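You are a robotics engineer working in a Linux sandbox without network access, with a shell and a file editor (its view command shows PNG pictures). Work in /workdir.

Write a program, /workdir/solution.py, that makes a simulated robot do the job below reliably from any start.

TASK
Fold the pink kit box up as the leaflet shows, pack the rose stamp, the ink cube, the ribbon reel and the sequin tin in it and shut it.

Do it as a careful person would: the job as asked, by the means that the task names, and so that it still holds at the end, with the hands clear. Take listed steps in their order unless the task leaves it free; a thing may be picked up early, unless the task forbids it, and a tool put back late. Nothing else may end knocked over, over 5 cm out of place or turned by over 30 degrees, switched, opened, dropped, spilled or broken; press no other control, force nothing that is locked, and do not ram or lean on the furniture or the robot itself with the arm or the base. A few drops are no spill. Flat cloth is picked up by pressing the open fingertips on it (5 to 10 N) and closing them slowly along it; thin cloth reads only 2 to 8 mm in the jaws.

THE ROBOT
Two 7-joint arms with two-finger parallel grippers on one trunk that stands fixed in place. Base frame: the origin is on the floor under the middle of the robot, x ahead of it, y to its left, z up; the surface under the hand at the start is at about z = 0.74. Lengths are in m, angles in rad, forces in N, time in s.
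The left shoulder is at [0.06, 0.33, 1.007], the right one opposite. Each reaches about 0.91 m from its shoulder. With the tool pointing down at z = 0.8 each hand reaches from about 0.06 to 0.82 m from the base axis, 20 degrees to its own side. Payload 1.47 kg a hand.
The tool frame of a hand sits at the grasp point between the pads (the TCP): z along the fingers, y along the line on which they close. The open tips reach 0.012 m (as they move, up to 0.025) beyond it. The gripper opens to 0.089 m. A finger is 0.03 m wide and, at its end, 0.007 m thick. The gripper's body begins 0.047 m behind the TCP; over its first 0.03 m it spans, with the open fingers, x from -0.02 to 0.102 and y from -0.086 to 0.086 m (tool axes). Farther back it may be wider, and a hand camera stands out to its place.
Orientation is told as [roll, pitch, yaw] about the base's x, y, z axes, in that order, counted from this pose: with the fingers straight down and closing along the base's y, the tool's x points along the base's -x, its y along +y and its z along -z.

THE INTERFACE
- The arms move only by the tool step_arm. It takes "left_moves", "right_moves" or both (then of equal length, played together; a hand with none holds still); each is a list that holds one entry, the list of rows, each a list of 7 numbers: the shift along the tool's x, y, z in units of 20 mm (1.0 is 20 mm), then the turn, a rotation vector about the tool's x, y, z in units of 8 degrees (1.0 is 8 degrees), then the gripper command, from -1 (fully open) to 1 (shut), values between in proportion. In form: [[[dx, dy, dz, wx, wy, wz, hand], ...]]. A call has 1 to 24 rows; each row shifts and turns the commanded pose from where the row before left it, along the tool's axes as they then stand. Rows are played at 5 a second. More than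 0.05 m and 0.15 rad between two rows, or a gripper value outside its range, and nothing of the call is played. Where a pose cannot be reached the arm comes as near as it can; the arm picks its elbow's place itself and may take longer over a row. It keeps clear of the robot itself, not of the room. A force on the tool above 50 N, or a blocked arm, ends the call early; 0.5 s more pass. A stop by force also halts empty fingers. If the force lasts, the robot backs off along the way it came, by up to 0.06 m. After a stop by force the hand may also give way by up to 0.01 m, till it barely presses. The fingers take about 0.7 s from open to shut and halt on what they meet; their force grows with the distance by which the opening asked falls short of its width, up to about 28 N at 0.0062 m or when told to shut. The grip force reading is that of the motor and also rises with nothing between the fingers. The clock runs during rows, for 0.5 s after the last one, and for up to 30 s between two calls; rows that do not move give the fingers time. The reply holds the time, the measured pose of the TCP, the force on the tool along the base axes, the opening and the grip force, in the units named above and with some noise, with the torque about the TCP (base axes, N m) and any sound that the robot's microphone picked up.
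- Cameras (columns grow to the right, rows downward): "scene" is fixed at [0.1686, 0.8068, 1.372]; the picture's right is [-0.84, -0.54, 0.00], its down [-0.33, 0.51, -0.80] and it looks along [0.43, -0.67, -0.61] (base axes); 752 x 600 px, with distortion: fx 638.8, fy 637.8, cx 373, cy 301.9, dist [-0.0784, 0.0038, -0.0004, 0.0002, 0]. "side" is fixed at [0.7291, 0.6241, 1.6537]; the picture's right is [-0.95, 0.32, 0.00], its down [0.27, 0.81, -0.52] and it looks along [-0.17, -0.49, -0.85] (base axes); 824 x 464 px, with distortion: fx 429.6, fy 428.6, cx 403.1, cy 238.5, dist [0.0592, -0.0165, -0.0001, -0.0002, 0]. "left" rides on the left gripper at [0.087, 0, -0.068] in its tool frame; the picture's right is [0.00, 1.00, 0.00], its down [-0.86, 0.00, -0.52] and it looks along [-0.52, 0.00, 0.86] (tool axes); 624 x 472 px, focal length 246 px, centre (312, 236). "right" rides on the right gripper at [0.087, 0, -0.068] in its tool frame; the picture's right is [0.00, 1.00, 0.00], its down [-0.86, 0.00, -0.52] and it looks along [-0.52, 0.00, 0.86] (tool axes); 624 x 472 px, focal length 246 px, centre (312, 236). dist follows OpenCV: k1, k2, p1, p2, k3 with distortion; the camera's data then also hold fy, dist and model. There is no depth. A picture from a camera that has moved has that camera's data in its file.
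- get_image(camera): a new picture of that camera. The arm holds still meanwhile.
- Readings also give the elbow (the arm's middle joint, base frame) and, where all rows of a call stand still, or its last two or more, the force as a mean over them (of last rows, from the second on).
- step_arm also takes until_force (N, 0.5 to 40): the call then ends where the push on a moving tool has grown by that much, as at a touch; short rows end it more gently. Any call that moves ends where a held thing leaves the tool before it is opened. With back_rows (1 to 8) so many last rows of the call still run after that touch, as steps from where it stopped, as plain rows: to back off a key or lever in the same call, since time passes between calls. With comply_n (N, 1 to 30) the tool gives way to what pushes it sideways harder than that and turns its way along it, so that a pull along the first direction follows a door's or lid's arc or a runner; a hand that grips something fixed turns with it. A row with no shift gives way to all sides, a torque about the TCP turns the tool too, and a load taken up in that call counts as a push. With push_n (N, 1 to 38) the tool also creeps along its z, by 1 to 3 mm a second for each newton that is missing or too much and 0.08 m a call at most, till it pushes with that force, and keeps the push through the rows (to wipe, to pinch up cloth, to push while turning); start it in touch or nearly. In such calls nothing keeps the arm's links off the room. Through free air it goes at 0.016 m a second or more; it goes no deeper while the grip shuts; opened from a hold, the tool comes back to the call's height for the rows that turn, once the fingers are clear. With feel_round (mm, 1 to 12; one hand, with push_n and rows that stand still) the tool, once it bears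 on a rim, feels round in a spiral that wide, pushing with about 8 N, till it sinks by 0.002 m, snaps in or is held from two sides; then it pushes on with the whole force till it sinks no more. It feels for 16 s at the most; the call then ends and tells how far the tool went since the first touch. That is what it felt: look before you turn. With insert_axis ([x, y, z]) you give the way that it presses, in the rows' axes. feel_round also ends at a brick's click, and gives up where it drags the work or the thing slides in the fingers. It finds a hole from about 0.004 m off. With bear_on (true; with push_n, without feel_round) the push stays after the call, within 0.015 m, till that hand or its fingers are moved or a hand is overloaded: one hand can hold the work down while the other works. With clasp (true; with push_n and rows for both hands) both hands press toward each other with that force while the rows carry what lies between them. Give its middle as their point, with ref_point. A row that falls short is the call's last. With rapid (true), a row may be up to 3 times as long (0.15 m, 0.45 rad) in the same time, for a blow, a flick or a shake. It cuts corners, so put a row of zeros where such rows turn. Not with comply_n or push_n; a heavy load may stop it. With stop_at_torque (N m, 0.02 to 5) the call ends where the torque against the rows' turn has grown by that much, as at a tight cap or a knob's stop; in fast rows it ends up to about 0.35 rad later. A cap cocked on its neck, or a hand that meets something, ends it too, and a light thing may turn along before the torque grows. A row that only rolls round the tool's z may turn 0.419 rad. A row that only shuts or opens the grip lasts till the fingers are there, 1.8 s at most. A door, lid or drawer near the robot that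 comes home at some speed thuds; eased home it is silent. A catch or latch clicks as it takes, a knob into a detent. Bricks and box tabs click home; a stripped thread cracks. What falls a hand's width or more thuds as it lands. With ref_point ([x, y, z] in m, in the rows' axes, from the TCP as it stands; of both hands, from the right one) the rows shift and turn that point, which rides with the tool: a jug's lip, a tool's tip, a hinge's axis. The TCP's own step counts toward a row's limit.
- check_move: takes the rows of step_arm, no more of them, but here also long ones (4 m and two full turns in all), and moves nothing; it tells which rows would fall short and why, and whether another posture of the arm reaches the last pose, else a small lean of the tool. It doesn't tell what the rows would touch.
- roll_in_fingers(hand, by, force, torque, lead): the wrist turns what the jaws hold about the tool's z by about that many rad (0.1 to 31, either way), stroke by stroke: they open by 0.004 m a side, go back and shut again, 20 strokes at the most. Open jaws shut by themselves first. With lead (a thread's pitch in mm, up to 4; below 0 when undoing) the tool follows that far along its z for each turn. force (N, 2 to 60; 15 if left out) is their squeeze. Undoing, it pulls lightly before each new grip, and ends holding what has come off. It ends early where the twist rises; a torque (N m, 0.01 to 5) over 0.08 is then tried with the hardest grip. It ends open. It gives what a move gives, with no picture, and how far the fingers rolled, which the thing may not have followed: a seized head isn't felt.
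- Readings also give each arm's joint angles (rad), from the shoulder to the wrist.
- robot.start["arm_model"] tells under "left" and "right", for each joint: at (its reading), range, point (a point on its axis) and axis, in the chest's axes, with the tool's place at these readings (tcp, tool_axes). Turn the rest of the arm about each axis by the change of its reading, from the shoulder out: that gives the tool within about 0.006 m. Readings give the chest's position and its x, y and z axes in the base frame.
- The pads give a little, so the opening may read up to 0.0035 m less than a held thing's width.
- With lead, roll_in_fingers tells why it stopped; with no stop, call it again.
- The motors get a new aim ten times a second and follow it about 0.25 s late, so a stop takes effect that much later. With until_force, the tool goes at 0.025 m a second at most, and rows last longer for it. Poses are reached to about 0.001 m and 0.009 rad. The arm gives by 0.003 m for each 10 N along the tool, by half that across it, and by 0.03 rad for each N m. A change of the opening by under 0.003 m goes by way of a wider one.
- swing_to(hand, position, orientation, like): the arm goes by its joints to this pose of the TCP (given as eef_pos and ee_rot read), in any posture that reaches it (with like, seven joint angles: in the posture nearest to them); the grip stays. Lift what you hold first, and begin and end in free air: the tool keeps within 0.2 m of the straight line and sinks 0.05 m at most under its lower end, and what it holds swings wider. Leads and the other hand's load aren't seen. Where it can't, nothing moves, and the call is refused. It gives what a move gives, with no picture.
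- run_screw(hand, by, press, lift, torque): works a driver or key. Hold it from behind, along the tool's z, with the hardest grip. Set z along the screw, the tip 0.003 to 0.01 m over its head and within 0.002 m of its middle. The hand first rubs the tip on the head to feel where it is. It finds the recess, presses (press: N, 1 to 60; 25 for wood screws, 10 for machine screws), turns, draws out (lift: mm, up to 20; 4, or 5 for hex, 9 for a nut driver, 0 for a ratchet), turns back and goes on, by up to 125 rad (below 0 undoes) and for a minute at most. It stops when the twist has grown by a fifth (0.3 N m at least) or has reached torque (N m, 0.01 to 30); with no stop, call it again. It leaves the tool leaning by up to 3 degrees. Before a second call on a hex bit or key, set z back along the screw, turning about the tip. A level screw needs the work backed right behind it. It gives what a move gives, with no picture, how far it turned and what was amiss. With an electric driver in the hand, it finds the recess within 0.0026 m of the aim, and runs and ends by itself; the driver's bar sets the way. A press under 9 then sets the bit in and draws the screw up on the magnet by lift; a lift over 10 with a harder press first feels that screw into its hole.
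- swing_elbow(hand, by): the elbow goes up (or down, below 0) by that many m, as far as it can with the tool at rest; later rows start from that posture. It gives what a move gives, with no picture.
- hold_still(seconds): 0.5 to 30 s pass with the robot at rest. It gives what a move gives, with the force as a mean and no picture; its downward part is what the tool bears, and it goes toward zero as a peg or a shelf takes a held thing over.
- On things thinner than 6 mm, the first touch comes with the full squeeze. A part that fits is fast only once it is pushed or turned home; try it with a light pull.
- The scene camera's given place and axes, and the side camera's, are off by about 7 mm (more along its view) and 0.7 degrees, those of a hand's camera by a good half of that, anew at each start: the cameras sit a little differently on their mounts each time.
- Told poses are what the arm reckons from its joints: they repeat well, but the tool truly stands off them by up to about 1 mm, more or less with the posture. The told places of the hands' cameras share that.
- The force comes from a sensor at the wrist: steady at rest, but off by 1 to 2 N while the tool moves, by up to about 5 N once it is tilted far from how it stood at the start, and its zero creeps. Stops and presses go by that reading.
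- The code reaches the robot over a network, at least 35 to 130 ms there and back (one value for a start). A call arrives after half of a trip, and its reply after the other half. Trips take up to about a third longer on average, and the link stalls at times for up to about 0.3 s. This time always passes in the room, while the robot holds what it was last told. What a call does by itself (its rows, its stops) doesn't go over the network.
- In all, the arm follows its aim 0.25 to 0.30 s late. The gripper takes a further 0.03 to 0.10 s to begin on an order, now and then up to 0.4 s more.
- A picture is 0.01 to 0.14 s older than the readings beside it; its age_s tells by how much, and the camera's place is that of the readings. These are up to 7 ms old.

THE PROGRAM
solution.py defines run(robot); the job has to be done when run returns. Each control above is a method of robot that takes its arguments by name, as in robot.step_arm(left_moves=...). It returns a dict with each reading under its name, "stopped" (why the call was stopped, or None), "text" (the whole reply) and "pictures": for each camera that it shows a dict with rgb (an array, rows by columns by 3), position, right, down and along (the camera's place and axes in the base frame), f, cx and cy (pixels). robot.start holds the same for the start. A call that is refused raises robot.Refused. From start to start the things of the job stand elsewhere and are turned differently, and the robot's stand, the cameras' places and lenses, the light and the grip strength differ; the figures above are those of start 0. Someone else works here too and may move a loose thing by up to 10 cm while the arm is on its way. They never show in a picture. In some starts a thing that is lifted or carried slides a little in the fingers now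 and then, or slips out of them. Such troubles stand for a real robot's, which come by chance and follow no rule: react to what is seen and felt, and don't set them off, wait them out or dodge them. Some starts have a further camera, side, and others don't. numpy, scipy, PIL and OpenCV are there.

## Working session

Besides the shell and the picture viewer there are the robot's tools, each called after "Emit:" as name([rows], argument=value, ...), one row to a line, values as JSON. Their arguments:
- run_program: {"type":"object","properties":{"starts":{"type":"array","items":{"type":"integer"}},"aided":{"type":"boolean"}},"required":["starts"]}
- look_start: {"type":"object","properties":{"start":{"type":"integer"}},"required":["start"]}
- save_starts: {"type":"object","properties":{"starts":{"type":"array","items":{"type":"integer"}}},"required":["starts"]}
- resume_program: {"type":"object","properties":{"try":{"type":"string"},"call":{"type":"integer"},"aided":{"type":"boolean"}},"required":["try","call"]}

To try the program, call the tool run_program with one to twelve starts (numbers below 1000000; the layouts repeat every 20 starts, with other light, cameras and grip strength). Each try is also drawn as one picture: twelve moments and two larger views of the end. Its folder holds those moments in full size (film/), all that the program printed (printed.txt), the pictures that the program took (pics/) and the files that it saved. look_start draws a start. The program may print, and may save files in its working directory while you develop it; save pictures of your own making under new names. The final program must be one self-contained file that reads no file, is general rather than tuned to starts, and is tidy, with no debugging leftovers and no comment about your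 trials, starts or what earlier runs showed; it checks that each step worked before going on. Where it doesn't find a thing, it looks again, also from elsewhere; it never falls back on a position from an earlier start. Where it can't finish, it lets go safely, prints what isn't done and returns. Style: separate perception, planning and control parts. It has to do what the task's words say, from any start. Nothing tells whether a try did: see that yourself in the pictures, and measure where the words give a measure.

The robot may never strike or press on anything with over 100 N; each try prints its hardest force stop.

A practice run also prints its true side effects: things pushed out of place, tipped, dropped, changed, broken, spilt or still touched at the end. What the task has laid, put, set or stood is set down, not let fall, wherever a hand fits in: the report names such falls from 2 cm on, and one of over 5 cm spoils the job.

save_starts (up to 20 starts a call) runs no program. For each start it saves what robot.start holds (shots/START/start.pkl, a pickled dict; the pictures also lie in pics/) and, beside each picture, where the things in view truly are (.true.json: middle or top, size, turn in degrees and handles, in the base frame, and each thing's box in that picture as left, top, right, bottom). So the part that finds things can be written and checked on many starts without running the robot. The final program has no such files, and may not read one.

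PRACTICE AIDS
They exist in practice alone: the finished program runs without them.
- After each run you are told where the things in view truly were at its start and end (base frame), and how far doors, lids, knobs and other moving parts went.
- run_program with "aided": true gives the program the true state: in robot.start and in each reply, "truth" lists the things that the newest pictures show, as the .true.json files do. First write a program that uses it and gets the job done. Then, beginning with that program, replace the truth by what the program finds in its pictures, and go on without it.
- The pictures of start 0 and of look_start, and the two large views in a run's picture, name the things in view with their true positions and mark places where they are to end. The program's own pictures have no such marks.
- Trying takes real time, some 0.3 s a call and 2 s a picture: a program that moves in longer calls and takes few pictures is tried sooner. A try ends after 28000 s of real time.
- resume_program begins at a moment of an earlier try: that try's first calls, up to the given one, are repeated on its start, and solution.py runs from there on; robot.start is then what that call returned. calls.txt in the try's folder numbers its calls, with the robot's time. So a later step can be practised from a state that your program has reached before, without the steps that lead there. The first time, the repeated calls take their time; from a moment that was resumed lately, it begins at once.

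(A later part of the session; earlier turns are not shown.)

```bash
cd /workdir && cat src/a_head.py src/b_model.py
```

```text
"""Fold the pink kit box, pack four things in it and shut it.

Lengths are in mm and angles in degrees, except at the robot's interface.
"""
import re
from collections import namedtuple
from contextlib import suppress
from functools import partial
from itertools import product

import cv2
import numpy as np
from scipy import ndimage, optimize, stats
from scipy.spatial import cKDTree
from scipy.spatial.transform import Rotation


class Trouble(Exception):
    """A step did not work."""


# =============================================================================
# Geometry
# =============================================================================

X, Y, Z = np.eye(3)


def vec(*values):
    return np.array(values, float)


def unit(v):
    return v / np.linalg.norm(v, axis=-1, keepdims=True)


def cos(angle):
    return np.cos(np.radians(angle))


def sin(angle):
    return np.sin(np.radians(angle))


def wrap(angle, period=360.0):
    return (angle + period / 2) % period - period / 2


def heading(v):
    return np.degrees(np.arctan2(v[1], v[0]))


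def turn(axis, angle):
    return cv2.Rodrigues(np.radians(angle) * np.asarray(axis, float))[0]


def grid(low, high, cell, z):
    """Points on a level, x down the rows and y along the columns."""
    x, y = np.meshgrid(np.arange(low[0], high[0], cell), np.arange(low[1], high[1], cell), indexing="ij")
    return np.dstack([x, y, np.full(x.shape, z)])


def distance_in_plan(points, others):
    """How far each point is from the nearest of the others, as seen from above."""
    return cKDTree(others[:, :2]).query(points[..., :2])[0]


def crossing(start, ways, low, high):
    """Where lines enter and leave a box with these corners, in lengths of their ways."""
    a, b = (low - start) / (ways + 1e-9), (high - start) / (ways + 1e-9)
    return np.minimum(a, b).max(axis=-1), np.maximum(a, b).min(axis=-1)


OPEN = 89.0
FINGER_HALF_WIDTH = 15.0
FINGER_END = 6.5

Pose = namedtuple("Pose", "tcp axes gap")


def tip_reach(gap):
    """How far the fingertips stand beyond the TCP; they ride on 55 mm links."""
    return np.sqrt(55.0 ** 2 - (gap / 2 - 9.0) ** 2) - 29.9


def hand_axes(camera, lean_x=0.0, lean_y=0.0):
    """Tool axes with the fingers down, the camera to one side and the wrist leant to +x, +y."""
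    upright = np.column_stack([camera, np.cross(-Z, camera), -Z])
    return turn(Y, lean_x) @ turn(X, -lean_y) @ upright


def tip_pose(point, axes, gap, offset=(0, 0, 0)):
    """The pose that puts the middle of the fingertips, plus offset, on point."""
    return Pose(np.asarray(point, float) - offset - axes[:, 2] * tip_reach(gap), axes, gap)


def tip_of(pose):
    return pose.tcp + pose.axes[:, 2] * tip_reach(pose.gap)


def shifted(pose, by):
    return pose._replace(tcp=pose.tcp + by)


ROW_TURN = 7.5  # degrees a row


def twist_between(a, b):
    return Rotation.from_matrix(a.axes.T @ b.axes).as_rotvec(degrees=True)


def between(a, b, count):
    """So many even steps from one pose to another."""
    twist = twist_between(a, b)
    return [Pose(a.tcp + t * (b.tcp - a.tcp), a.axes @ turn(twist, t), a.gap + t * (b.gap - a.gap))
            for t in np.arange(1, count + 1) / count]


def subdivide(start, poses, step):
    """The poses, with enough others between them for each to be one row from the last."""
    path = []
    for a, b in zip([start] + list(poses), poses):
        rows = max(np.linalg.norm(b.tcp - a.tcp) / step, np.linalg.norm(twist_between(a, b)) / ROW_TURN, 1)
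        path += between(a, b, np.ceil(rows))
    return path


SIDES = {"left": 1, "right": -1}


def shoulder(hand):
    return vec(60, 330 * SIDES[hand], 1007)


def spare_reach(hand, pose):
    """How much farther from its shoulder the wrist could be (base frame)."""
    to_flange = pose.tcp - 247 * pose.axes[:, 2] - shoulder(hand)
    along = to_flange @ pose.axes[:, 2]
    return 648 - np.hypot(along, np.sqrt(to_flange @ to_flange - along ** 2) - 76)


class Frame:
    """The box's frame: origin on the table under its floor, y to the lid, x away from the robot.

    The blank is symmetric, so with the lid on the robot's right the frame is a mirrored one.
    """

    def __init__(self, origin, yaw, lid_side):
        self.origin, self.yaw, self.lid_side = np.array(origin, float), yaw, lid_side
        self.axes = turn(Z, yaw) @ np.diag([1.0, lid_side, 1.0])

    def to_base(self, points):
        return np.asarray(points, float) @ self.axes.T + self.origin

    def to_local(self, points):
        return (np.asarray(points, float) - self.origin) @ self.axes

    def pose(self, pose):
        axes = self.axes @ pose.axes @ np.diag([1.0, self.lid_side, 1.0])
        return Pose(self.to_base(pose.tcp), axes, pose.gap)


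def is_at(frame, goal):
    ends = np.array([-60 * Y, 280 * Y])
    return (np.abs(goal.to_local(frame.to_base(ends)) - ends) < (11, 12, 1)).all()


def hand_boxes(gap):
    """The hand as boxes (low and high corner, tool axes): fingers, knuckles, body and, last, the camera."""
    pad, tip = gap / 2, tip_reach(gap)
    half = [((-15, pad, tip - 12), (15, pad + 7, tip)),
            ((-15, pad, tip - 30), (15, pad + 12, tip - 12)),
            ((-16, pad, tip - 42), (16, pad + 20, tip - 30)),
            ((-18, pad, tip - 52), (18, pad + 27, tip - 42)),
            ((-20, min(pad, 25), -80), (20, pad + 43, tip - 52))]
    other = [((lo[0], -hi[1], lo[2]), (hi[0], -lo[1], hi[2])) for lo, hi in half]
    body = [((-38, -52, -300), (38, 52, -47)), ((-58, -30, -125), (-38, 30, -80)), ((38, -25, -105), (116, 25, -55))]
    return np.array(half + other + body, float)


# =============================================================================
# The blank and the things to pack
# =============================================================================

CARD = 3.0
INSIDE_MIDDLE, INSIDE_HALF = vec(0, 1.5), 71.0  # the floor that stays free of wings and flap
ACROSS = {-1: "near", 1: "far"}
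ALONG = {-1: "front", 1: "back"}

Panel = namedtuple("Panel", "parent hinge out outline")


def cut_blank():
    """Each panel as it lies flat in the box's frame, with the crease that joins it to its parent."""
    panels = {}

    def add(name, parent, hinge, out, outline, both_halves=False):
        outline = np.array(outline, float)
        if both_halves:
            outline = np.vstack([outline, outline[::-1] * (-1, 1)])
        if cv2.contourArea(outline.astype(np.float32), oriented=True) < 0:
            outline = outline[::-1]
        panels[name] = Panel(parent, hinge + CARD / 2 * Z, out, outline)

    add("floor", None, 0 * Y, Y, [(84, -89), (84, 89)], True)
    add("front wall", "floor", -89 * Y, -Y, [(85.5, -89), (85.5, -140)], True)
    add("wall top", "front wall", -140 * Y, -Y, [(81, -140), (81, -147)], True)
    add("inner wall", "wall top", -147 * Y, -Y, [(81, -147), (79, -196)], True)
    add("back wall", "floor", 89 * Y, Y, [(84, 89), (84, 140)], True)
    add("lid", "back wall", 140 * Y, Y, [(80, 140), (80, 308)], True)
    add("flap", "lid", 308 * Y, Y, [(75, 308), (63, 351)], True)
    for x, across in ACROSS.items():
        add(f"{across} tab", "inner wall", -196 * Y, -Y, np.multiply([(30, -196), (63, -196), (62, -199), (31, -199)], (x, 1)))
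        add(f"{across} side", "floor", 84 * x * X, x * X, np.multiply([(84, -86), (136, -86), (136, 86), (84, 86)], (x, 1)))
        wing = [(80, 146), (95, 153), (106, 164), (115, 177), (122.5, 194), (122.5, 286), (80, 302)]
        add(f"{across} wing", "lid", 80 * x * X, x * X, np.multiply(wing, (x, 1)))
        for y, along in ALONG.items():
            ear = [(88, 86), (134, 86), (134, 125), (124, 145), (88, 145)]
            add(f"{across} {along} ear", f"{across} side", 86 * y * Y, y * Y, np.multiply(ear, (x, y)))
    return panels


PANELS = cut_blank()


class Shape:
    """The blank with its creases bent by the given angles."""

    def __init__(self, angles):
        self.angles = angles
        self.placing = {None: (np.eye(3), 0 * Z)}
        for name, panel in PANELS.items():
            axes, shift = self.placing[panel.parent]
            bend = turn(np.cross(panel.out, Z), angles.get(name, 0.0))
            self.placing[name] = (axes @ bend, shift + axes @ (panel.hinge - bend @ panel.hinge))

    def bent(self, angles):
        return Shape({**self.angles, **angles})

    def place(self, name, flat, depth=CARD / 2):
        axes, shift = self.placing[name]
        return flat @ axes[:, :2].T + depth * axes[:, 2] + shift

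    def surface(self, spacing):
        """Points spread over all panels."""
        return np.vstack([self.place(name, fill(panel.outline, spacing)) for name, panel in PANELS.items()])

    def first_hit(self, eye, points):
        """At what fraction of the way from the eye to each point the line of sight meets card."""
        first = np.full(len(points), np.inf)
        for name, panel in PANELS.items():
            axes, shift = self.placing[name]
            start, ways = (eye - shift) @ axes, (points - eye) @ axes
            share = (CARD * (start[2] > CARD / 2) - start[2]) / (ways[:, 2] + 1e-9)
            offsets = (start[:2] + share[:, None] * ways[:, :2])[:, None] - panel.outline
            inward = (np.roll(panel.outline, -1, axis=0) - panel.outline)[:, ::-1] * (-1, 1)
            met = (share > 0) & ((offsets * inward).sum(axis=2) >= 0).all(axis=1)
            first[met] = np.minimum(first, share)[met]
        return first

    def edges(self, names, eye, spacing):
        """Points on the rims of the panels' faces toward the eye, with the ways along and off the rim."""
        parts = []
        for name in names:
            axes, shift = self.placing[name]
            points, along = rim_of(PANELS[name].outline, spacing, 3)
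            face = CARD * ((eye - shift) @ axes[:, 2] > CARD / 2)
            parts.append([self.place(name, points, face), along @ axes[:, :2].T, (along[:, ::-1] * (1, -1)) @ axes[:, :2].T])
        return np.concatenate(parts, axis=1)


def rim_of(outline, spacing, margin):
    """Points along an outline that keep a margin from its corners, and its direction at each."""
    points, along = [], []
    for a, b in zip(outline, np.roll(outline, -1, axis=0)):
        length = np.linalg.norm(b - a)
        for distance in np.linspace(margin, length - margin, max(0, int((length - 2 * margin) // spacing) + 1)):
            points.append(a + distance * (b - a) / length)
            along.append((b - a) / length)
    return np.array(points), np.array(along)


def fill(outline, spacing):
    """Points on and within a convex outline."""
    rim = rim_of(outline, spacing, 0)[0]
    middle = rim.mean(axis=0)
    rings = np.arange(1, 0.01, -spacing / np.abs(rim - middle).max())
    return np.vstack([(middle + ring * (rim - middle))[::round(1 / ring)] for ring in rings])


# rings: the look of a thing's top from its middle outward, as outer radius, red and blue over green, and brightness (logs).
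# green: the radii between which its green parts tell its turn, and their angle to its length.
# gloss: how far glare may wash its colours out. limit: how unlike that look it may be. corner: its place in the box.
Kind = namedtuple("Kind", "size symmetry rings green gloss limit corner")
KINDS = {
    "rose stamp": Kind(vec(56, 44, 22), 2, [(10.5, 0.32, 0.07, 0), (20, 0.17, -0.28, 0.05)], (11, 18, 0), 0.0, 0.10, (33, -27)),
    "ink cube": Kind(vec(34, 34, 21), 4, [(9, -0.40, -0.24, 0), (18, -0.48, -0.29, -0.1)], (15, 24, 45), 0.5, 0.14, (-39, 36)),
    "ribbon reel": Kind(vec(50, 50, 20), 0, [(18, 0.28, 0.47, 0), (24.5, 0.04, 0.04, 0.6)], None, 0.5, 0.14, (-39, -24)),
    "sequin tin": Kind(vec(41, 41, 22), 0, [(17.5, 0.09, -0.42, 0), (20.5, 0.08, -0.14, -0.1)], None, 1.0, 0.14, (36, 33)),
}
```

```bash
cd /workdir && cat src/c3_plan.py
```

```text
# =============================================================================
# Planning: ways through the room, grasps and places (base frame)
# =============================================================================

def roll_of(hand, pose):
    """How far the wrist has turned the camera from the arm's own heading."""
    return wrap(heading(pose.axes[:, 0]) - heading(pose.tcp - shoulder(hand)))


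def reachable(hand, pose):
    return abs(roll_of(hand, pose)) < 145 and min(spare_reach(hand, shifted(pose, z * Z)) for z in (0, 80)) > 8


def clearance(pose, points):
    """About how far the hand is from the nearest of the points, up to 30 mm."""
    local = (points - pose.tcp) @ pose.axes
    local = local[np.abs(local[:, :2]).max(axis=1) < 150, None]
    low, high = hand_boxes(pose.gap).swapaxes(0, 1)
    return np.maximum(low - local, local - high).max(axis=-1).min(initial=30)


def lift_needed(pose, points, margin, load=()):
    """How far the hand and its load must rise to be above all the points by the margin."""
    local = (points[np.abs(points - pose.tcp)[:, :2].max(axis=1) < 170] - pose.tcp) @ pose.axes
    low, high = np.array([*hand_boxes(pose.gap), *load]).swapaxes(0, 1)
    enter, leave = crossing(local[:, None], -Z @ pose.axes, low - margin, high + margin)
    return leave[enter < leave].max(initial=0)


def elbow_shifted(model, joints, by):
    """About the joint angles that shift the elbow by so many mm along y and leave the tool where it is."""
    axes, shift, screws = np.eye(3), 0 * Z, []
    for angle, axis, point in zip(np.degrees(joints - model["at"]), model["axis"], 1000 * np.array(model["point"])):
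        screws.append((axes @ axis, axes @ point + shift))
        axes, shift = axes @ turn(axis, angle), shift + axes @ (point - turn(axis, angle) @ point)
    ways, points = np.swapaxes(screws, 0, 1)
    idle = np.linalg.svd(np.hstack([ways, np.cross(points, ways)]).T)[2][-1]
    speed = idle[:3] @ np.cross(ways[:3], points[3] - points[:3]) @ Y
    return joints + idle * np.clip(by / speed, -0.8, 0.8)


def elbow_up(hand, pose):
    """About the joint angles that reach an upright pose with the elbow on top."""
    side, wrist = SIDES[hand], pose.tcp - 250 * pose.axes[:, 2] - shoulder(hand)
    inward = -side * heading(wrist)
    roll = wrap(inward + side * heading(pose.axes[:, 0]))
    stretch = (np.linalg.norm(wrist[:2]) - 400) / 200
    return vec(np.radians(inward), 0.1 + 0.6 * stretch, 0, 2.1 - 0.8 * stretch, 0, 1.0, np.radians(roll))


def lookout(edge, hand, y=320, z=230, camera=90):
    """A pose over the hand's own half of the table."""
    side = SIDES[hand]
    return edge.pose(tip_pose([100, side * y, z], hand_axes(turn(Z, side * camera) @ X), OPEN))


def wrist_turn(hand, start, end):
    """Poses, a row apart, that turn the hand from one attitude to another the way round that its wrist allows."""
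    middle = between(start, end, 2)[0]
    cameras = [heading(pose.tcp - shoulder(hand)) + roll_of(hand, pose) for pose in (start, end)]
    if np.ptp(cameras) > 150:
        middle = middle._replace(axes=hand_axes(turn(Z, np.mean(cameras)) @ X))
    return subdivide(start, [middle, end], np.inf)


def plan_route(scene, hand, start, end, cruise, held=None):
    """Poses from straight over start to straight over end. A held thing goes round what is high, so as to stay low."""
    points, load = (scene.obstacles(but=held.name), [held.load]) if held else (scene.obstacles(), [])
    turning = wrist_turn(hand, start, end)

    def route(vias, turn_first):
        corners = np.array([start.tcp, *map(scene.frame.to_base, vias), end.tcp]) * (X + Y)
        lengths = np.r_[0, np.cumsum(np.linalg.norm(np.diff(corners, axis=0), axis=1))]
        more = int(lengths[-1] / 22)
        poses = [start] + (turning + [end] * more if turn_first else [start] * more + turning)
        heights = np.linspace(tip_of(start)[2], tip_of(end)[2], len(poses)).clip(scene.height + cruise)
        places = np.transpose([np.interp(np.linspace(0, lengths[-1], len(poses)), lengths, c) for c in corners.T])
        poses = [pose._replace(tcp=place + (z + pose.tcp[2] - tip_of(pose)[2]) * Z) for pose, place, z in zip(poses, places, heights)]
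        lifts = ndimage.maximum_filter1d([lift_needed(pose, points, 13, load) for pose in poses], 3)
        return [shifted(pose, lift * Z) for pose, lift in zip(poses, lifts)]

    def crowding(path):
        return sum(max(0, 10 - clearance(pose, scene.table.tall))
                   + 20 * max(0, 6 - spare_reach(hand, pose), abs(roll_of(hand, pose)) - 160) for pose in path)

    def cost(path):
        return crowding(path) + sum(1 + bool(held) * (tip_of(pose)[2] - scene.height) ** 2 / 1000 for pose in path)

    straight = route([], True)
    if not held and not crowding(straight):
        return straight
    (ax, ay, _), (bx, by, _) = scene.frame.to_local([start.tcp, end.tcp])
    ways = [[], [(ax, by, 0)], [(bx, ay, 0)]] + [[(x, ay, 0), (x, y, 0)] for x in (150, 175) for y in (by, 110)]
    return min((route(vias, first) for vias in ways for first in (True, False)), key=cost)


class Grasp:
    """A way to hold a thing: the hand's pose, with the pads on it, while it stands at a spot, and the opening to come with."""

    def __init__(self, name, hand, pose, spot, opening):
        self.name, self.hand, self.pose, self.spot = name, hand, pose, spot
        self.width, self.opening = pose.gap, opening
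        body = body_of(name, spot)
        local = (np.vstack([body, body - KINDS[name].size * Z / 2]) - pose.tcp) @ pose.axes
        self.load = local.min(axis=0), local.max(axis=0)

    def at(self, spot, gap):
        """The hand's pose while the thing stands at another spot."""
        spin = turn(Z, spot.yaw - self.spot.yaw)
        return Pose(spot.place + spin @ (self.pose.tcp - self.spot.place), spin @ self.pose.axes, gap)

    def spot_under(self, pose):
        """About where the thing comes to stand if it is lowered from this pose of the hand."""
        spun = heading(pose.axes[:, 0]) - heading(self.pose.axes[:, 0])
        return Spot(tip_of(pose) * (X + Y) + self.spot.place * Z, self.spot.yaw + spun)


def plan_grasp(scene, name):
    """The grasp within reach that is most upright and has room for the hand; or None."""
    kind, spot = KINDS[name], scene.things[name]
    hand = "left" if spot.place[1] > 0 else "right"
    obstacles, options = (scene.obstacles(but=name), scene.table.tall), []
    for angle, tilt in product(range(0, 360, 90 if kind.symmetry else 15), range(-40, 41, 5)):
        axes = turn(Z, spot.yaw + angle) @ hand_axes(X, tilt)
        pose = tip_pose(spot.place + (5 + FINGER_HALF_WIDTH * abs(sin(tilt))) * Z, axes, kind.size[0 if angle % 180 else 1])
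        awkward = abs(tilt) + 0.04 * abs(heading(axes[:, 0])) + 0.5 * pose.gap
        for slack in (22, 11) if reachable(hand, pose) else ():
            to_low, to_tall = (clearance(pose._replace(gap=pose.gap + slack), points) for points in obstacles)
            if to_low > 0 and to_tall > -3:
                cramped = np.interp([to_low, to_tall], [-3, 3, 14], [80, 33, 0]).sum()
                options.append((awkward + cramped - 2 * slack, pose, spot, pose.gap + slack))
    return Grasp(name, hand, *min(options, key=lambda option: option[0])[1:]) if options else None


def blocking(scene, name):
    """The neighbour to take away first if the hand cannot get at a thing; or None."""
    apart = {other: np.linalg.norm(spot.place - scene.things[name].place) for other, spot in scene.things.items() if other != name}
    nearest = min(apart, key=apart.get)
    return nearest if apart[nearest] < 90 and not plan_grasp(scene, name) and plan_grasp(scene, nearest) else None


def plan_slot(scene, grasp, within):
    """The free spot in the box, within so many mm of the thing's own corner, where the hand can set it down; or None."""
    kind, frame, points = KINDS[grasp.name], scene.frame, scene.obstacles(but=grasp.name)
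    square = frame.yaw + (0 if kind.symmetry else grasp.spot.yaw - heading(grasp.pose.axes[:, 0]))
    places = grid((-48, -48), (49, 49), 3.0, CARD).reshape(-1, 3)
    distances = np.linalg.norm((places[:, :2] - kind.corner) * (1, 2.5), axis=1)  # the fingers need their room along y
    options = []
    for yaw in square + np.arange(0, 360, 360 / (kind.symmetry or 4)):
        pose = grasp.at(Spot(frame.to_base([*kind.corner, CARD]), yaw), grasp.width)
        if reachable(grasp.hand, pose):
            toward_other_arm = max(0, SIDES[grasp.hand] * pose.axes[1, 2])
            awkward = 0.06 * abs(roll_of(grasp.hand, pose)) + 30 * toward_other_arm
            options += [(distance + awkward, Spot(frame.to_base(place), yaw))
                        for place, distance in zip(places, distances) if distance < within]
    for margin, (_, spot) in product((5, 2), sorted(options, key=lambda option: option[0])):
        if scene.fits_inside(grasp.name, spot, 4) and not lift_needed(grasp.at(spot, grasp.width), points, margin, [grasp.load]):
            return spot
    return None


def plan_aside(scene, grasp, zone):
    """The nearest roomy spot on the table, off the zone, that an upright hand reaches."""
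    points = np.vstack([scene.obstacles(but=grasp.name), scene.table.tall])
    places = scene.table.roomy
    places = places[(distance_in_plan(places, zone) > 35 + KINDS[grasp.name].size[0] * 0.7) & (distance_in_plan(places, points) > 60)]
    for place, spin in product(places[np.argsort(np.linalg.norm(places - grasp.spot.place, axis=1))], (0, 60, -60)):
        spot = Spot(place, grasp.spot.yaw + spin)
        pose, upright = grasp.at(spot, OPEN), Pose(place + 15 * X, hand_axes(X), OPEN)
        if reachable(grasp.hand, pose) and reachable(grasp.hand, upright) and clearance(pose, points) > 10:
            return spot
    raise Trouble(f"there is no free place for the {grasp.name}")


# =============================================================================
# Planning: bringing the blank to the table's edge, where its near panels overhang
# =============================================================================

FROM_EDGE = 95.0
WRIST_ROOM = {-1: 490.0, 1: 615.0}  # from the box's middle to a wall, at its front and at its lid
WORK_ZONE = np.array([(-136, -200), (-40, -255), (40, -255), (180, -165), (180, 165), (130, 300), (65, 360), (-136, 360)], float)


def shove_frames(frame, goal, count):
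    """The blank's frames on its way to the goal, as it turns about its middle."""
    middle, frames = 80 * Y, []
    for t in np.linspace(0, 1, count):
        step = Frame(0 * Z, frame.yaw + t * (goal.yaw - frame.yaw), frame.lid_side)
        step.origin = (1 - t) * frame.to_base(middle) + t * goal.to_base(middle) - step.to_base(middle)
        frames.append(step)
    return frames


def room_needed(frame, goal):
    """Points on the table that the blank passes over or the hands need for folding it."""
    flat = Shape({})
    swept = [step.to_base(flat.surface(15)) for step in shove_frames(frame, goal, 10)]
    return np.vstack([*swept, goal.to_base(flat.place("floor", fill(WORK_ZONE, 12)))])


def in_the_way(scene, zone):
    return [name for name, spot in scene.things.items() if distance_in_plan(body_of(name, spot), zone).min() < 22]


def plan_work_place(scene):
    """The place at the table's edge, between the arms, with room for the wrist, the fewest things in the way, and nearest."""
    edge, frame = scene.edge, scene.frame

    def drawbacks(goal):
        cramped = max(0, WRIST_ROOM[-frame.lid_side] - goal.origin[1] - scene.table.ends["right"])
        return cramped, len(in_the_way(scene, room_needed(frame, goal))), np.linalg.norm(goal.origin - frame.origin)

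    return min((Frame(edge.to_base([FROM_EDGE, -y * frame.lid_side, 0]), edge.yaw, frame.lid_side) for y in range(10, 81, 10)), key=drawbacks)


def plan_shove(scene, hands, goal):
    """For each hand the path of its shut fingers, in that notch of the blank's end which takes the push."""
    frames = shove_frames(scene.frame, goal, 20)
    points = grid((-110, -160), (111, 321), 43.5, 0.0).reshape(-1, 3)
    sliding = unit((frames[10].to_base(points) - frames[9].to_base(points)) @ frames[10].axes)
    (across, along, _), moment = sliding.mean(axis=0), np.cross(points, sliding).mean(axis=0)[2]

    def weaker_push(sides):
        pushes = np.linalg.solve([[1, 1], [155, -300]], [across, moment - along * 85 * sides[0 if along > 0 else 1]])
        return min(-pushes * sides)

    def in_notch(end, side, lean, off=0.0):
        axes = hand_axes(end * Y, -lean)
        face = -side * FINGER_END * axes[:, 1] * np.sign(axes[0, 1])
        face[2] = -abs(face[2])
        return tip_pose([(80.5 + off) * side, (313 if end > 0 else -160) + off * end, 0.6], axes, 0, face)

    def strain(end, side, lean):
        pose = frames[0].pose(in_notch(end, side, lean, 7))
        short = max(0, 12 - spare_reach(hands[end], shifted(pose, 60 * Z)))
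        return lean + 20 * short + max(0, 5 - clearance(pose, scene.table.tall))

    paths = {}
    for end, side in zip((-1, 1), max(product((1, -1), repeat=2), key=weaker_push)):
        pose = partial(in_notch, end, side, min(range(0, 41, 4), key=partial(strain, end, side)))
        paths[hands[end]] = ([frames[0].pose(pose(off)) for off in (7, 3)] + [step.pose(pose()) for step in frames]
                             + [goal.pose(pose(off)) for off in (0, 0, 7)])
    return paths


# =============================================================================
# Planning: the strokes that fold the card (box frame)
#
# An end is -1 for the hand at the front wall and 1 for the hand at the lid.
# Card springs back by nearly half, so each crease is bent well past its angle.
# =============================================================================

Hold = namedtuple("Hold", "x y gap lean force")
Station = namedtuple("Station", "end hold x y camera")  # the working hand, the other's hold, and where to look from
Fold = namedtuple("Fold", "station catch_at push_at bend seconds enough")

FOLDS = {
    "far side": Fold(Station(-1, Hold(-25, 65, OPEN, 18, 32), 50, -110, -Y), -10, -62, 158, 20, 80),
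    "near side": Fold(Station(-1, Hold(10, 65, 55, 18, 30), -50, -110, -Y), None, -62, 154, 20, 80),
    "far wing": Fold(Station(1, Hold(-25, 162, OPEN, 22, 32), 45, 320, Y), 232, 276, 158, 15, 87),
    "near wing": Fold(Station(1, Hold(5, 162, 50, 22, 30), -45, 320, Y), None, 276, 158, 15, 87),
    "flap": Fold(Station(1, Hold(0, 175, 60, 25, 32), 0, 340, X), 0, 0, 114, 0, 42),
}
BACK_EARS = Station(1, Hold(0, -150, OPEN, 10, 25), 0, 90, Y)
FRONT_EARS = Station(-1, Hold(0, 55, 60, 22, 32), 0, -110, -Y)
FRONT = FRONT_EARS._replace(y=-150, camera=X)
BACK = Station(1, Hold(0, -56, 50, 20, 20), 0, 340, X)


def hold_pose(station, height):
    hold, end = station.hold, -station.end
    axes = hand_axes(end * Y, 0, end * hold.lean)
    return tip_pose([hold.x, hold.y, height], axes, hold.gap, 13 * axes[:, 0])


def look_pose(station, height=110):
    return tip_pose([station.x, station.y, height], hand_axes(station.camera), OPEN)


class Stroke:
    """Poses that lay the lower edge of one open finger's pad against a panel as it turns about its crease."""

    def __init__(self, name, along, camera):
        panel = PANELS[name]
        self.out = panel.out
        self.crease = panel.hinge * (X + Y) + along * np.abs(np.cross(panel.out, Z))
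        self.length = ((panel.outline - panel.hinge[:2]) @ panel.out[:2]).max()
        self.axes = hand_axes(camera, *(4 * panel.out[:2]))

    def at(self, angle, beyond, lift=0.0, gap=OPEN):
        pad = self.axes[:, 1] * np.sign(self.axes[:, 1] @ self.out) * gap / 2
        point = self.crease + (self.length + beyond) * (self.out * cos(angle) + Z * sin(angle)) + lift * Z
        return tip_pose(point, self.axes, gap, pad)

    def prise(self, level):
        """Press the pad on the flat panel's cut edge and take it up by friction, so far that it stays off the table."""
        return [shifted(self.at(a, 0, level - (a == 0)), -11 * (self.out * cos(a - 15) + 0.4 * Z * max(0, sin(a - 15))))
                for a in (0, 0, 10, 20, 30, 38)]

    def let_down(self):
        return [self.at(a, 12) for a in (24, 18, 11, 5)]

    def scoop(self, level):
        """Slide the fingertip under the edge and start it upward."""
        return [self.at(0, 6, level), self.at(0, -9, level)] + [self.at(a, -9, min(level, 0) * (1 - a / 45)) for a in (10, 20, 30)]

    def behind(self, angle, beyond):
        """Behind the rising panel, the jaws narrowing to keep off the hand that holds."""
        return self.at(angle, beyond, gap=np.interp(angle, [45, 100], [OPEN, 45]))

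    def push_over(self, start, bend):
        return [self.behind(a, -9) for a in np.linspace(start, bend, 12)]

    def let_back(self, bend):
        return [self.behind(bend - back, beyond) for back, beyond in ((20, -9), (40, -2), (56, 12))]


def ear_stroke(end, side):
    """The poses before, for and after pushing an ear in; the other finger backs its side wall."""
    out, inward = end * Y, -side * X

    def at(angle, radius=46):
        gap = radius * sin(max(angle, 90)) + np.interp(angle, [-55, 30, 120, 158], [-36, 14, 14, 3])
        point = vec(84 * side, 101 * end, 10) + radius * (out * cos(angle) + inward * sin(angle))
        return tip_pose(point - inward * gap / 2, hand_axes(out), gap)

    return shifted(at(-55), -6 * inward), [at(a) for a in np.linspace(-40, 158, 15)], [at(a) for a in (135, 110, 85, 60)]


def rising(end, angle):
    """The way along a panel that has turned up by this angle at one end of the floor."""
    return vec(0, end * cos(angle), sin(angle))


def behind_front(wall, slope, out=26, gap=45):
    """The outer pad's lower edge behind the inner wall, which stands at this slope on the front wall at its angle."""
    axes = hand_axes(X, 0, -np.clip(90 - slope, 0, 30))
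    point = PANELS["front wall"].hinge + 58 * rising(-1, wall) + out * rising(-1, slope) + CARD / 2 * rising(-1, slope - 90)
    return tip_pose(point, axes, gap, axes[:, 1] * gap / 2)


FRONT_UP = [(0, 45, 38, 60), (15, 50, 30), (40, 68), (65, 88), (92, 112)]
FRONT_BACK = [(65, 80), (42, 58), (42, 58, 75)]


def rolling(wall, top, inner, lean, lag, out, off=3.5):
    """One finger behind the front wall and the other's tip on the inner wall, for these three crease angles."""
    axes, slope = hand_axes(X, 0, -lean), wall + top + inner
    point = 51 * rising(-1, wall) + 7 * rising(-1, wall + top) + out * rising(-1, slope) + off * rising(-1, slope - 90)
    closing, normal = -axes[:, 1], rising(-1, wall - lag + 90)
    gap = np.clip((point @ normal + 2.5) / (closing @ normal) - FINGER_END / 2, 0, OPEN)
    return tip_pose(PANELS["front wall"].hinge + point, axes, gap, closing * (gap + FINGER_END) / 2)


# While the wall presses the ears down, the fingertip slides toward the crease: pushed inward, the wall would clamp the sides.
ROLL = [rolling(*state) for state in [
    (38, 0, 7, 45, 0, 70, 30), (38, 0, 7, 45, 0, 28, 14), (70, 6, 14, 45, 3, 28), (92, 14, 16, 45, 5, 30), (90, 40, 18, 45, 5, 32),
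    (88, 62, 18, 45, 4, 30), (86, 82, 18, 45, 2, 26), (86, 98, 20, 40, 0, 22), (90, 100, 30, 30, -2, 24), (90, 97, 45, 15, -3, 30),
    (90, 97, 52, 0, -3, 36)]]
ROLL_AGAIN = [shifted(ROLL[5], -65 * Y), *ROLL[5:]]  # for a wall that has sprung back or still stands


def sweeping(slant, out):
    """The outer pad on the wall's top edge and the inner fingertip low on the inner wall, which hangs at this slant."""
    axes = hand_axes(X, 0, 12)
    closing, point = -axes[:, 1], 10 * Y + out * rising(1, slant - 90)
    gap = point @ closing
    return tip_pose(vec(0, -90.5, 52.5) + point, axes, gap, closing * gap / 2)


SLANTS = (-8, -12, -16)
ASTRIDE_FRONT = sweeping(16, 38)._replace(gap=48)
OVER_FRONT = tip_pose([0, -84, 64], hand_axes(X), 0)


def on_flap(wall, flap, gap=0, out=20):
    """The jaws round the lid's flap, for this angle of the back wall; the flap straightens as the wall rises."""
    slope = wall + np.interp(wall, [0, 90], [flap, 22])
    point = PANELS["back wall"].hinge + 219.3 * rising(1, wall) + out * rising(1, slope)
    return tip_pose(point, turn(X, slope - 90) @ hand_axes(X, -20), gap)


def on_lid(wall, lid, out, lean, gap=OPEN, off=0):
    """One fingertip on the lid's outside; with the jaws open, the other is behind the back wall."""
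    axes, slope = hand_axes(X, 0, lean), wall + lid
    point = PANELS["back wall"].hinge + 51 * rising(1, wall) + out * rising(1, slope) + (CARD / 2 + off) * rising(1, slope - 90)
    return tip_pose(point, axes, gap, axes[:, 1] * (gap + FINGER_END) / 2)


def lid_ajar(angle):
    return on_lid(88, 92 - angle, 91, angle + 9.5)


BEHIND_LID = (37, 0, 215, 20, 0, 45)
LID_OVER = [(37, 0, 170, 35, 0, 40), (37, 0, 152, 35, 0, 10), (55, 3, 150, 38, 0, 3), (75, 12, 140, 42, 0), (88, 18, 125, 45, 40),
            (89, 35, 100, 38), (89, 48, 86, 34), (89, 60, 86, 31), (88, 70, 86, 29.5), (88, 70, 91, 29.5)]


def at_front(y, z, lean=10):
    """The shut fingers of the front hand, with the edge that faces the box at this place."""
    axes = hand_axes(-Y, 0, -lean)
    return tip_pose([0, y, z], axes, 0, -FINGER_HALF_WIDTH * axes[:, 0])


LEVEL_WITH_LID = at_front(-170, 40, 35)._replace(gap=OPEN)


def tuck_stroke():
    """Turn the flap of the lid, which stands ajar, down and in over the front wall."""
    return [at_front(-64 - 43 * cos(a), 110 - 43 * sin(a) - np.interp(a, [20, 90], [13, 4])) for a in (20, 35, 50, 65, 78, 90)]
```

```bash
cd /workdir && cat src/e_job.py
```

```text
class Eyes:
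    """Takes the pictures."""

    def __init__(self, robot, arms):
        self.robot, self.arms = robot, arms
        self.gains = {camera: white_balance(picture) for camera, picture in robot.start["pictures"].items()}
        self.mounts = {camera: np.zeros(6) for camera in self.gains}

    def look(self, cameras=SIDES):
        hands = {hand: self.arms.pose(hand) for hand in SIDES}
        return [View(camera, self.robot.get_image(camera=camera)["pictures"][camera], self.gains[camera], self.mounts[camera], hands)
                for camera in cameras]


# =============================================================================
# Control: the job
# =============================================================================

TABLE_HEIGHT = 740.0
TRIES = 8
SURVEY = [(215, 100, 90), (215, 170, -30), (215, 170, -150)]
SWEEP = [(320, 230, -150), (320, 230, -30), (320, 230, 90)]


def require(condition, otherwise):
    if not condition:
        raise Trouble(otherwise)


class Job:
    """Each step checks its result and raises Trouble if it failed; it can then be called again."""

    def __init__(self, robot):
        self.arms = Arms(robot)
        self.eyes = Eyes(robot, self.arms)
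        self.scene = Scene()
        self.goal = self.holding = self.bending = self.carried = None

    def steps(self):
        return [("find the box and the things", self.survey),
                ("bring the blank to the table's edge", self.place_blank),
                *[(f"fold the {name} up", partial(self.fold, name)) for name in ("far side", "near side")],
                *[(f"fold the {ACROSS[side]} {ALONG[station.end]} ear in", partial(self.fold_ear, station, side))
                  for station in (BACK_EARS, FRONT_EARS) for side in (station.end, -station.end)],
                ("raise the front wall", self.raise_front),
                ("roll the inner wall over and lock it", self.lock_front),
                *[(f"fold the lid's {name} in", partial(self.fold, name)) for name in ("far wing", "near wing", "flap")],
                ("raise the back wall", self.raise_back),
                *[(f"pack the {name}", partial(self.pack, name)) for name in KINDS],
                ("see all four things in the box", self.check_packed),
                ("shut the lid", self.shut)]

    # ---- moving and looking -------------------------------------------------

    @property
    def hands(self):
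        return {side * self.scene.frame.lid_side: hand for hand, side in SIDES.items()}

    def stroke(self, hand, poses, step, settle=0, **options):
        """Go through poses given in the box's frame."""
        self.arms.go(hand, [self.scene.frame.pose(pose) for pose in poses], step, settle, **options)

    def travel(self, hand, pose, cruise=70, settle=2):
        """Take an empty hand up, over and down to a pose."""
        route = plan_route(self.scene, hand, self.arms.aim[hand], pose, cruise)
        slowing = [shifted(pose, 12 * Z)] * int(route[-1].tcp[2] > pose.tcp[2] + 20)
        self.arms.go(hand, route + slowing + [pose], settle=settle, elbows_in=True)
        if tip_of(pose)[2] > self.scene.height + 100:
            self.arms.unwind(hand)

    def reach(self, hand, pose, settle=0):
        self.travel(hand, self.scene.frame.pose(pose), settle=settle)

    def travel_both(self, poses, cruise=70):
        """Move both hands, first the one that makes room for the other."""
        self.release()
        for hand in sorted(poses, key=lambda h: SIDES[h] * (self.arms.aim[h].tcp - poses[h].tcp)[1]):
            self.travel(hand, poses[hand], cruise)

    def release(self):
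        for hand in list(self.arms.unloaded):
            self.arms.lift(hand, self.scene.height + 100)
        self.holding = None

    def stand_back(self):
        self.travel_both({hand: lookout(self.scene.edge, hand) for hand in SIDES})

    def swing_back(self, *place):
        """Swing both arms through free air to their lookouts, elbows up."""
        for hand in SIDES:
            pose = lookout(self.scene.edge, hand, *place)
            self.arms.swing(hand, pose, elbow_up(hand, pose))

    def look_around(self, places):
        views = []
        for place in places:
            poses = {hand: wrist_turn(hand, self.arms.aim[hand], lookout(self.scene.edge, hand, *place)) for hand in SIDES}
            self.arms.together(poses, settle=3, elbows_in=True)
            for hand in SIDES:
                self.arms.unwind(hand)
            views += self.eyes.look()
        return views

    def look_at_box(self):
        views = self.eyes.look()
        require(self.scene.track_box(views), "the box is not in sight")
        return views

    def search(self):
        """Find the box and the things anew, from all round."""
        try:
            self.stand_back()
        except Trouble:
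            for hand in SIDES:
                self.arms.lift(hand, self.scene.height + 240, elbows_in=True)
            self.swing_back()
        views = self.look_around(SWEEP)
        if self.scene.track_box(views) and self.bending:
            self.scene.measure(views, self.bending)
        for name in KINDS:
            if not self.scene.spot(views, name, 170):
                self.scene.spot(views, name)

    def let_go(self):
        """Open what pinches and take both hands off the work."""
        arms = self.arms
        for hand in sorted(SIDES, key=lambda h: h in arms.unloaded):
            if hand not in arms.unloaded and 1 < arms.pose(hand).gap < 25:
                arms.grip(hand, 35)
            arms.lift(hand, TABLE_HEIGHT + 110, elbows_in=hand not in arms.unloaded)
        self.holding = None

    # ---- getting ready ------------------------------------------------------

    def survey(self):
        """Map the table, feel its height, and true the hands' cameras on the flat blank."""
        scene, arms = self.scene, self.arms
        views = self.eyes.look()
        scene.edge = find_table_edge(views + self.eyes.look(["scene"]), TABLE_HEIGHT)
        self.swing_back(215, 190)
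        views += self.look_around(SURVEY + SWEEP)
        frame = fit_box(views, search_box(views, scene.shape, TABLE_HEIGHT), scene.shape)[0]
        hand = "right" if frame.lid_side > 0 else "left"
        arms.go(hand, [frame.pose(tip_pose([-30, -40, z], hand_axes(-Y), 0)) for z in (100, 20)], settle=2)
        require(arms.touch(hand, -35 * Z, 3), "the table is not felt")
        frame.origin[2] = tip_of(arms.pose(hand))[2] - CARD
        arms.lift(hand, frame.origin[2] + 100)
        scene.frame, share, _ = fit_box(views, frame, scene.shape, mounts=[self.eyes.mounts[hand] for hand in SIDES])
        require(share > 0.75, "the flat box is not in sight")
        scene.edge, scene.things = find_table_edge(views, scene.height), {}
        for name in KINDS:
            require(scene.spot(views, name) or scene.spot(self.eyes.look(["scene"]), name), f"the {name} is not in sight")
        places = np.array([spot.place for spot in scene.things.values()])
        scene.table = Table(views, scene.edge, scene.frame.to_base(scene.shape.surface(8)), places)
        arms.table_ends = scene.table.ends
        self.goal = plan_work_place(scene)

    def place_blank(self):
        scene = self.scene
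        for _ in range(8):
            self.travel_both({hand: lookout(scene.edge, hand, 230, 170) for hand in SIDES})
            views = self.look_at_box()
            for name in KINDS:
                scene.spot(views, name, 140)
            if names := in_the_way(scene, room_needed(scene.frame, self.goal)):
                self.set_aside(names[0])
            elif is_at(scene.frame, self.goal):
                return
            else:
                self.shove()
        raise Trouble("the blank does not come to its place")

    def set_aside(self, name):
        zone = room_needed(self.scene.frame, self.goal)
        self.move_thing(name, lambda grasp: plan_aside(self.scene, grasp, zone))

    def shove(self):
        """Slide the blank with the fingertips on the table, as they would ride up on the card from any higher."""
        paths = plan_shove(self.scene, self.hands, self.goal)
        self.travel_both({hand: shifted(path[0], 45 * Z) for hand, path in paths.items()}, 45)
        before = self.scene.frame
        self.look_at_box()
        if is_at(self.scene.frame, before):
            paths = plan_shove(self.scene, self.hands, self.goal)
            self.arms.together({hand: [shifted(path[0], 5 * Z)] for hand, path in paths.items()}, 10, 1)
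            for hand, path in paths.items():
                over_table = self.arms.touch(hand, -10 * Z, 2.5, 1.0)
                level = self.arms.aim[hand].tcp[2] - path[0].tcp[2] - 0.3 if over_table else 0.3
                paths[hand] = [shifted(pose, level * Z) for pose in path]
            self.arms.together(paths)
            self.scene.frame = self.goal

    # ---- folding ------------------------------------------------------------

    def take_station(self, station):
        """Hold the box down with one hand and look at it with the other, which is returned."""
        worker, holder = self.hands[station.end], self.hands[-station.end]
        if self.holding != station.hold:
            self.hover({worker: look_pose(station), holder: hold_pose(station, 75)})
            self.stroke(holder, [hold_pose(station, z) for z in (75, 19, 7)], FAST)
            self.arms.bear_down(holder, station.hold.force, 4)
            self.holding = station.hold
        self.inspect(station)
        return worker

    def hover(self, poses):
        """Bring both hands to poses in the box's frame, following the box if it is found elsewhere."""
        for _ in range(3):
            before = self.scene.frame
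            aims = {hand: before.pose(pose) for hand, pose in poses.items()}
            self.travel_both(aims)
            if not self.scene.track_box(self.eyes.look()):
                self.stand_back()
                self.look_at_box()
                self.travel_both(aims)
            if is_at(self.scene.frame, before):
                return
        raise Trouble("the box does not stay in its place")

    def inspect(self, station):
        """Look at the box while it is held."""
        self.reach(self.hands[station.end], look_pose(station), settle=2)
        views = self.eyes.look()
        self.scene.follow_box(views)
        return views

    def get_under(self, hand, catch, stroke):
        """Prise up the edge of a panel that lies flat on the table, let it down, and scoop it up from beneath."""
        def offset():
            return self.scene.frame.to_local(self.arms.pose(hand).tcp) - catch.at(0, 0).tcp

        self.reach(hand, catch.at(0, 8, 6))
        require(self.arms.touch(hand, -12 * Z, 3, 1.0) and abs(level := offset()[2]) < 2.4, "the table is not felt beside the card")
        self.stroke(hand, [catch.at(0, beyond, level - 1) for beyond in (5, -5)], 5)
        felt = (offset() @ catch.out) * catch.out
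        self.stroke(hand, [shifted(pose, felt) for pose in catch.prise(level)], 10)
        self.stroke(hand, catch.let_down() + [stroke.at(0, 10, 4), stroke.at(0, 7, level + 0.5)], 15)
        self.stroke(hand, stroke.scoop(level + 0.5), 5)

    def check_angle(self, views, least):
        angle = self.scene.measure(views, self.bending)
        require(angle >= least, f"the {self.bending} is bent by only {angle:.0f} degrees")
        self.bending = None

    def fold(self, name):
        fold, angle = FOLDS[name], self.scene.angle(name)
        hand, self.bending = self.take_station(fold.station), name
        stroke = Stroke(name, fold.push_at, fold.station.camera)
        if angle > 30:
            self.reach(hand, stroke.behind(angle - 20, 12))
        elif fold.catch_at is None:
            self.reach(hand, stroke.at(0, 10, 4), settle=2)
            self.stroke(hand, stroke.scoop(-6), 5)
        else:
            self.get_under(hand, Stroke(name, fold.catch_at, fold.station.camera), stroke)
        self.stroke(hand, stroke.push_over(angle - 15 if angle > 30 else 40, fold.bend), 10, 1)
        self.arms.wait(fold.seconds)
        self.stroke(hand, stroke.let_back(fold.bend), 12)
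        self.scene.expect({name: fold.enough + 6})
        self.check_angle(self.inspect(fold.station), fold.enough)

    def fold_ear(self, station, side):
        hand, self.bending = self.take_station(station), f"{ACROSS[side]} {ALONG[station.end]} ear"
        start, push, back = ear_stroke(station.end, side)
        self.reach(hand, start, settle=1)
        self.stroke(hand, push, 14, 4)
        self.stroke(hand, back, 25)
        self.scene.expect({self.bending: 85})
        self.check_angle(self.inspect(station), 72)

    def raise_front(self):
        """Push the front wall upright by its far end; it sinks back halfway."""
        hand, self.bending = self.take_station(FRONT), "front wall"
        if self.scene.angle("front wall") < 30:
            stroke = Stroke("inner wall", 0, X)
            self.get_under(hand, stroke, stroke)
            self.stroke(hand, [behind_front(*state) for state in FRONT_UP], 5, 1, until_force=25, elbows_in=True)
            self.stroke(hand, [behind_front(*state) for state in FRONT_BACK], 12)
            self.scene.expect({"front wall": 43, "wall top": 2, "inner wall": 8})
        self.check_angle(self.inspect(FRONT), 30)

    def roll_inner_wall(self, hand):
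        """Roll it over the ears and down; unless its tabs catch, it springs back halfway."""
        start, *poses = ROLL if self.scene.angle("wall top") < 30 else ROLL_AGAIN
        self.reach(hand, start)
        for pose in poses:
            self.stroke(hand, [pose], 7)
            require(self.arms.force(hand)[2] < 28, "the inner wall jams on the ears")
        self.scene.expect({"front wall": 50, "wall top": 48, "inner wall": 58})

    def seat_tabs(self, hand, slant):
        """Sweep the tabs along the floor, drag them down into their slots, and press on the wall's top."""
        self.stroke(hand, [ASTRIDE_FRONT], 8)
        self.stroke(hand, [sweeping(20, 41), sweeping(0, 37), *[sweeping(slant, out) for out in (36, 36, 36, 43)]], 1.5, 1)
        self.arms.grip(hand, 45)
        self.stroke(hand, [shifted(ASTRIDE_FRONT, 65 * Z), shifted(OVER_FRONT, 20 * Z)], 15, 3)
        self.stroke(hand, [OVER_FRONT], 8, 2)
        self.arms.touch(hand, -28 * Z, 25, 1.5)
        self.stroke(hand, [OVER_FRONT], 8)

    def lock_front(self):
        hand = self.take_station(FRONT)
        for slant in SLANTS:
            if not self.arms.clicks:
                self.roll_inner_wall(hand)
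                self.seat_tabs(hand, slant)
        require(self.arms.clicks, "the tabs did not click")
        self.scene.firm = ("near side", "far side", "front wall", "wall top")
        self.scene.expect(dict.fromkeys([*self.scene.firm, "inner wall", "near front ear", "far front ear"], 89.5))

    def raise_back(self):
        """Lift the lid by its flap till the back wall is upright, and let it sink back as far as it will."""
        scene, hand, self.bending = self.scene, self.take_station(BACK), "back wall"
        wall, flap = scene.angle("back wall"), scene.angle("flap")
        self.reach(hand, on_flap(wall, flap, 40, 60))
        self.stroke(hand, [on_flap(wall, flap, 40)], 15)
        require(0.8 < self.arms.grip(hand, 0) < 8, "the flap is not in the jaws")
        self.stroke(hand, [on_flap(a, flap) for a in np.linspace(wall, 92, 10)], 15, 1)
        self.arms.wait(10)
        self.stroke(hand, [on_flap(a, flap) for a in (80, 70, 60, 50)], 15)
        self.arms.grip(hand, 50)
        self.stroke(hand, [on_flap(50, flap, 50, 75)], FAST)
        scene.expect({"back wall": 37, "flap": 40})
        self.stand_back()
        self.check_angle(self.look_at_box(), 28)

    # ---- packing ------------------------------------------------------------

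    def approach(self, name):
        """Bring the open hand over a thing till a close look confirms where it stands; returns the grasp."""
        scene, period = self.scene, 360 / (KINDS[name].symmetry or 1)
        for _ in range(4):
            require(grasp := plan_grasp(scene, name), f"the hand cannot get at the {name}")
            poses = {hand: lookout(scene.edge, hand) for hand in SIDES}
            poses[grasp.hand] = shifted(grasp.at(grasp.spot, grasp.opening), 45 * Z)
            self.travel_both(poses, 50)
            require(scene.spot(self.eyes.look([grasp.hand]), name, 140), f"the {name} is not where it was")
            place, turned = scene.things[name].place, wrap(scene.things[name].yaw - grasp.spot.yaw, period)
            if np.linalg.norm(place - grasp.spot.place) < 8 and abs(turned) < 8:
                spot = Spot(place, grasp.spot.yaw + turned)
                return Grasp(name, grasp.hand, grasp.at(spot, grasp.width), spot, grasp.opening)
        raise Trouble(f"the {name} does not stay in its place")

    def move_thing(self, name, choose_spot):
        """Pick a thing up, carry it low and set it down on the spot chosen for the grasp."""
        self.carried = None
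        if neighbour := blocking(self.scene, name):
            self.set_aside(neighbour)
        scene, arms, grasp = self.scene, self.arms, self.approach(name)
        hand, spot = grasp.hand, choose_spot(grasp)
        around = grasp.at(grasp.spot, grasp.opening)
        arms.go(hand, [shifted(around, 28 * Z)], 10)
        arms.go(hand, [around], 5, until_force=6)
        try:
            require(abs(arms.grip(hand, 0) - grasp.width) < 5, f"the {name} is not in the jaws")
            self.carried = name
            self.carry(grasp, spot)
            if scene.fits_inside(name, spot) and scene.track_box(self.eyes.look()):
                self.carry(grasp, choose_spot(grasp))
            self.carried = None
        finally:
            scene.things[name] = grasp.spot_under(arms.aim[hand])
            self.set_down(grasp)
        arms.lift(hand, scene.height + 85)
        require(scene.spot(self.eyes.look([hand]), name, 100), f"the {name} is not where it was put")

    def carry(self, grasp, spot):
        route = plan_route(self.scene, grasp.hand, self.arms.aim[grasp.hand], grasp.at(spot, 0), 24, grasp)
        self.arms.go(grasp.hand, route, 22, 2, carrying=True)

    def set_down(self, grasp):
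        """Lower what the hand holds till it stands, then open the jaws a little."""
        arms, hand = self.arms, grasp.hand
        if abs(arms.pose(hand).gap - grasp.width) < 5 and (height := arms.aim[hand].tcp[2] - grasp.pose.tcp[2]) > 2:
            if height < 14 or not arms.touch(hand, (12 - height) * Z, 4, 5.0):
                arms.touch(hand, -18 * Z, 3.5, 1.5)
        arms.grip(hand, min(arms.pose(hand).gap + 8, OPEN))

    def pack(self, name):
        """Set a thing in its corner, also if it has fallen into the box; an awkward grasp first sets it down nearer."""
        scene = self.scene

        def choose_spot(within, grasp):
            return plan_slot(scene, grasp, within) or plan_aside(scene, grasp, scene.frame.to_base(scene.shape.surface(15)))

        for within in (14, np.inf):
            if self.carried == name or not scene.fits_inside(name, scene.things[name]):
                self.move_thing(name, partial(choose_spot, within))
        require(scene.fits_inside(name, scene.things[name]), "it is not inside the box")

    def look_into_box(self):
        self.travel_both({self.hands[1]: lookout(self.scene.edge, self.hands[1]),
                          self.hands[-1]: self.scene.frame.pose(tip_pose([-25, -15, 130], hand_axes(X), OPEN))})
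        return self.look_at_box()

    def check_packed(self):
        for name in KINDS:
            self.pack(name)
        views = self.look_into_box()
        for name in KINDS:
            require(self.scene.spot(views, name, 100) and self.scene.fits_inside(name, self.scene.things[name]), f"the {name} is not in it")

    # ---- shutting -----------------------------------------------------------

    def shut(self):
        """One hand brings the lid over; the other keeps the box from sliding, tucks the flap in and presses the lid home."""
        scene, arms, front, back = self.scene, self.arms, self.hands[-1], self.hands[1]
        self.hover({front: at_front(-140, 70, 35), back: on_lid(*BEHIND_LID)})
        gently = partial(self.stroke, until_force=18)
        gently(front, [at_front(y, 40, 35) for y in (-110, -92)], 15)
        scene.expect({"back wall": 60, "lid": 35})
        gently(back, [on_lid(*state) for state in LID_OVER], 15, elbows_in=True)
        self.stroke(front, [at_front(-125, 45, 35), at_front(-125, 85)], FAST)
        gently(front, tuck_stroke(), 5)
        for angle, y in ((15, -66), (10, -77)):
            poses = {back: lid_ajar(angle), front: at_front(y, 63)}
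            arms.together({hand: between(arms.aim[hand], scene.frame.pose(pose), 4) for hand, pose in poses.items()})
        self.stroke(front, [at_front(-100, 66), at_front(-100, 100)], 15)
        gently(back, [lid_ajar(5), lid_ajar(1)], 4)
        gently(front, [at_front(-66, 70, 4), at_front(-66, 62, 4)], 15)
        arms.bear_down(front, 10, 6)
        self.stroke(back, [on_lid(90, 89, 94, 12)], 4)
        arms.wait(10)
        self.stroke(back, [on_lid(88, 90, 84, 12, OPEN, 10)], 6)
        arms.lift(back, scene.height + 120)
        self.travel_both({back: lookout(scene.edge, back), front: scene.frame.pose(LEVEL_WITH_LID)})
        arms.wait(5)
        gap = lid_gap(*self.eyes.look([front]), scene.frame)
        require(gap < 9, f"the lid stands {gap} mm ajar")
        self.stand_back()


def accomplish(job, what, step, failures):
    """Try a step a few times, letting go and looking round after each failure; tells whether it worked."""
    for attempt in range(TRIES):
        try:
            if attempt and job.scene.table:
                job.search()
            step()
            return True
        except failures as failure:
            print(f"Could not {what}: {failure}")
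            with suppress(*failures):
                job.let_go()
    return False


def run(robot):
    job = Job(robot)
    steps = job.steps()
    for number, (what, step) in enumerate(steps):
        if not accomplish(job, what, step, (Trouble, robot.Refused)):
            print("Not done: " + "; ".join(what for what, _ in steps[number:]) + ".")
            return
    print("The box is folded, packed and shut.")
```

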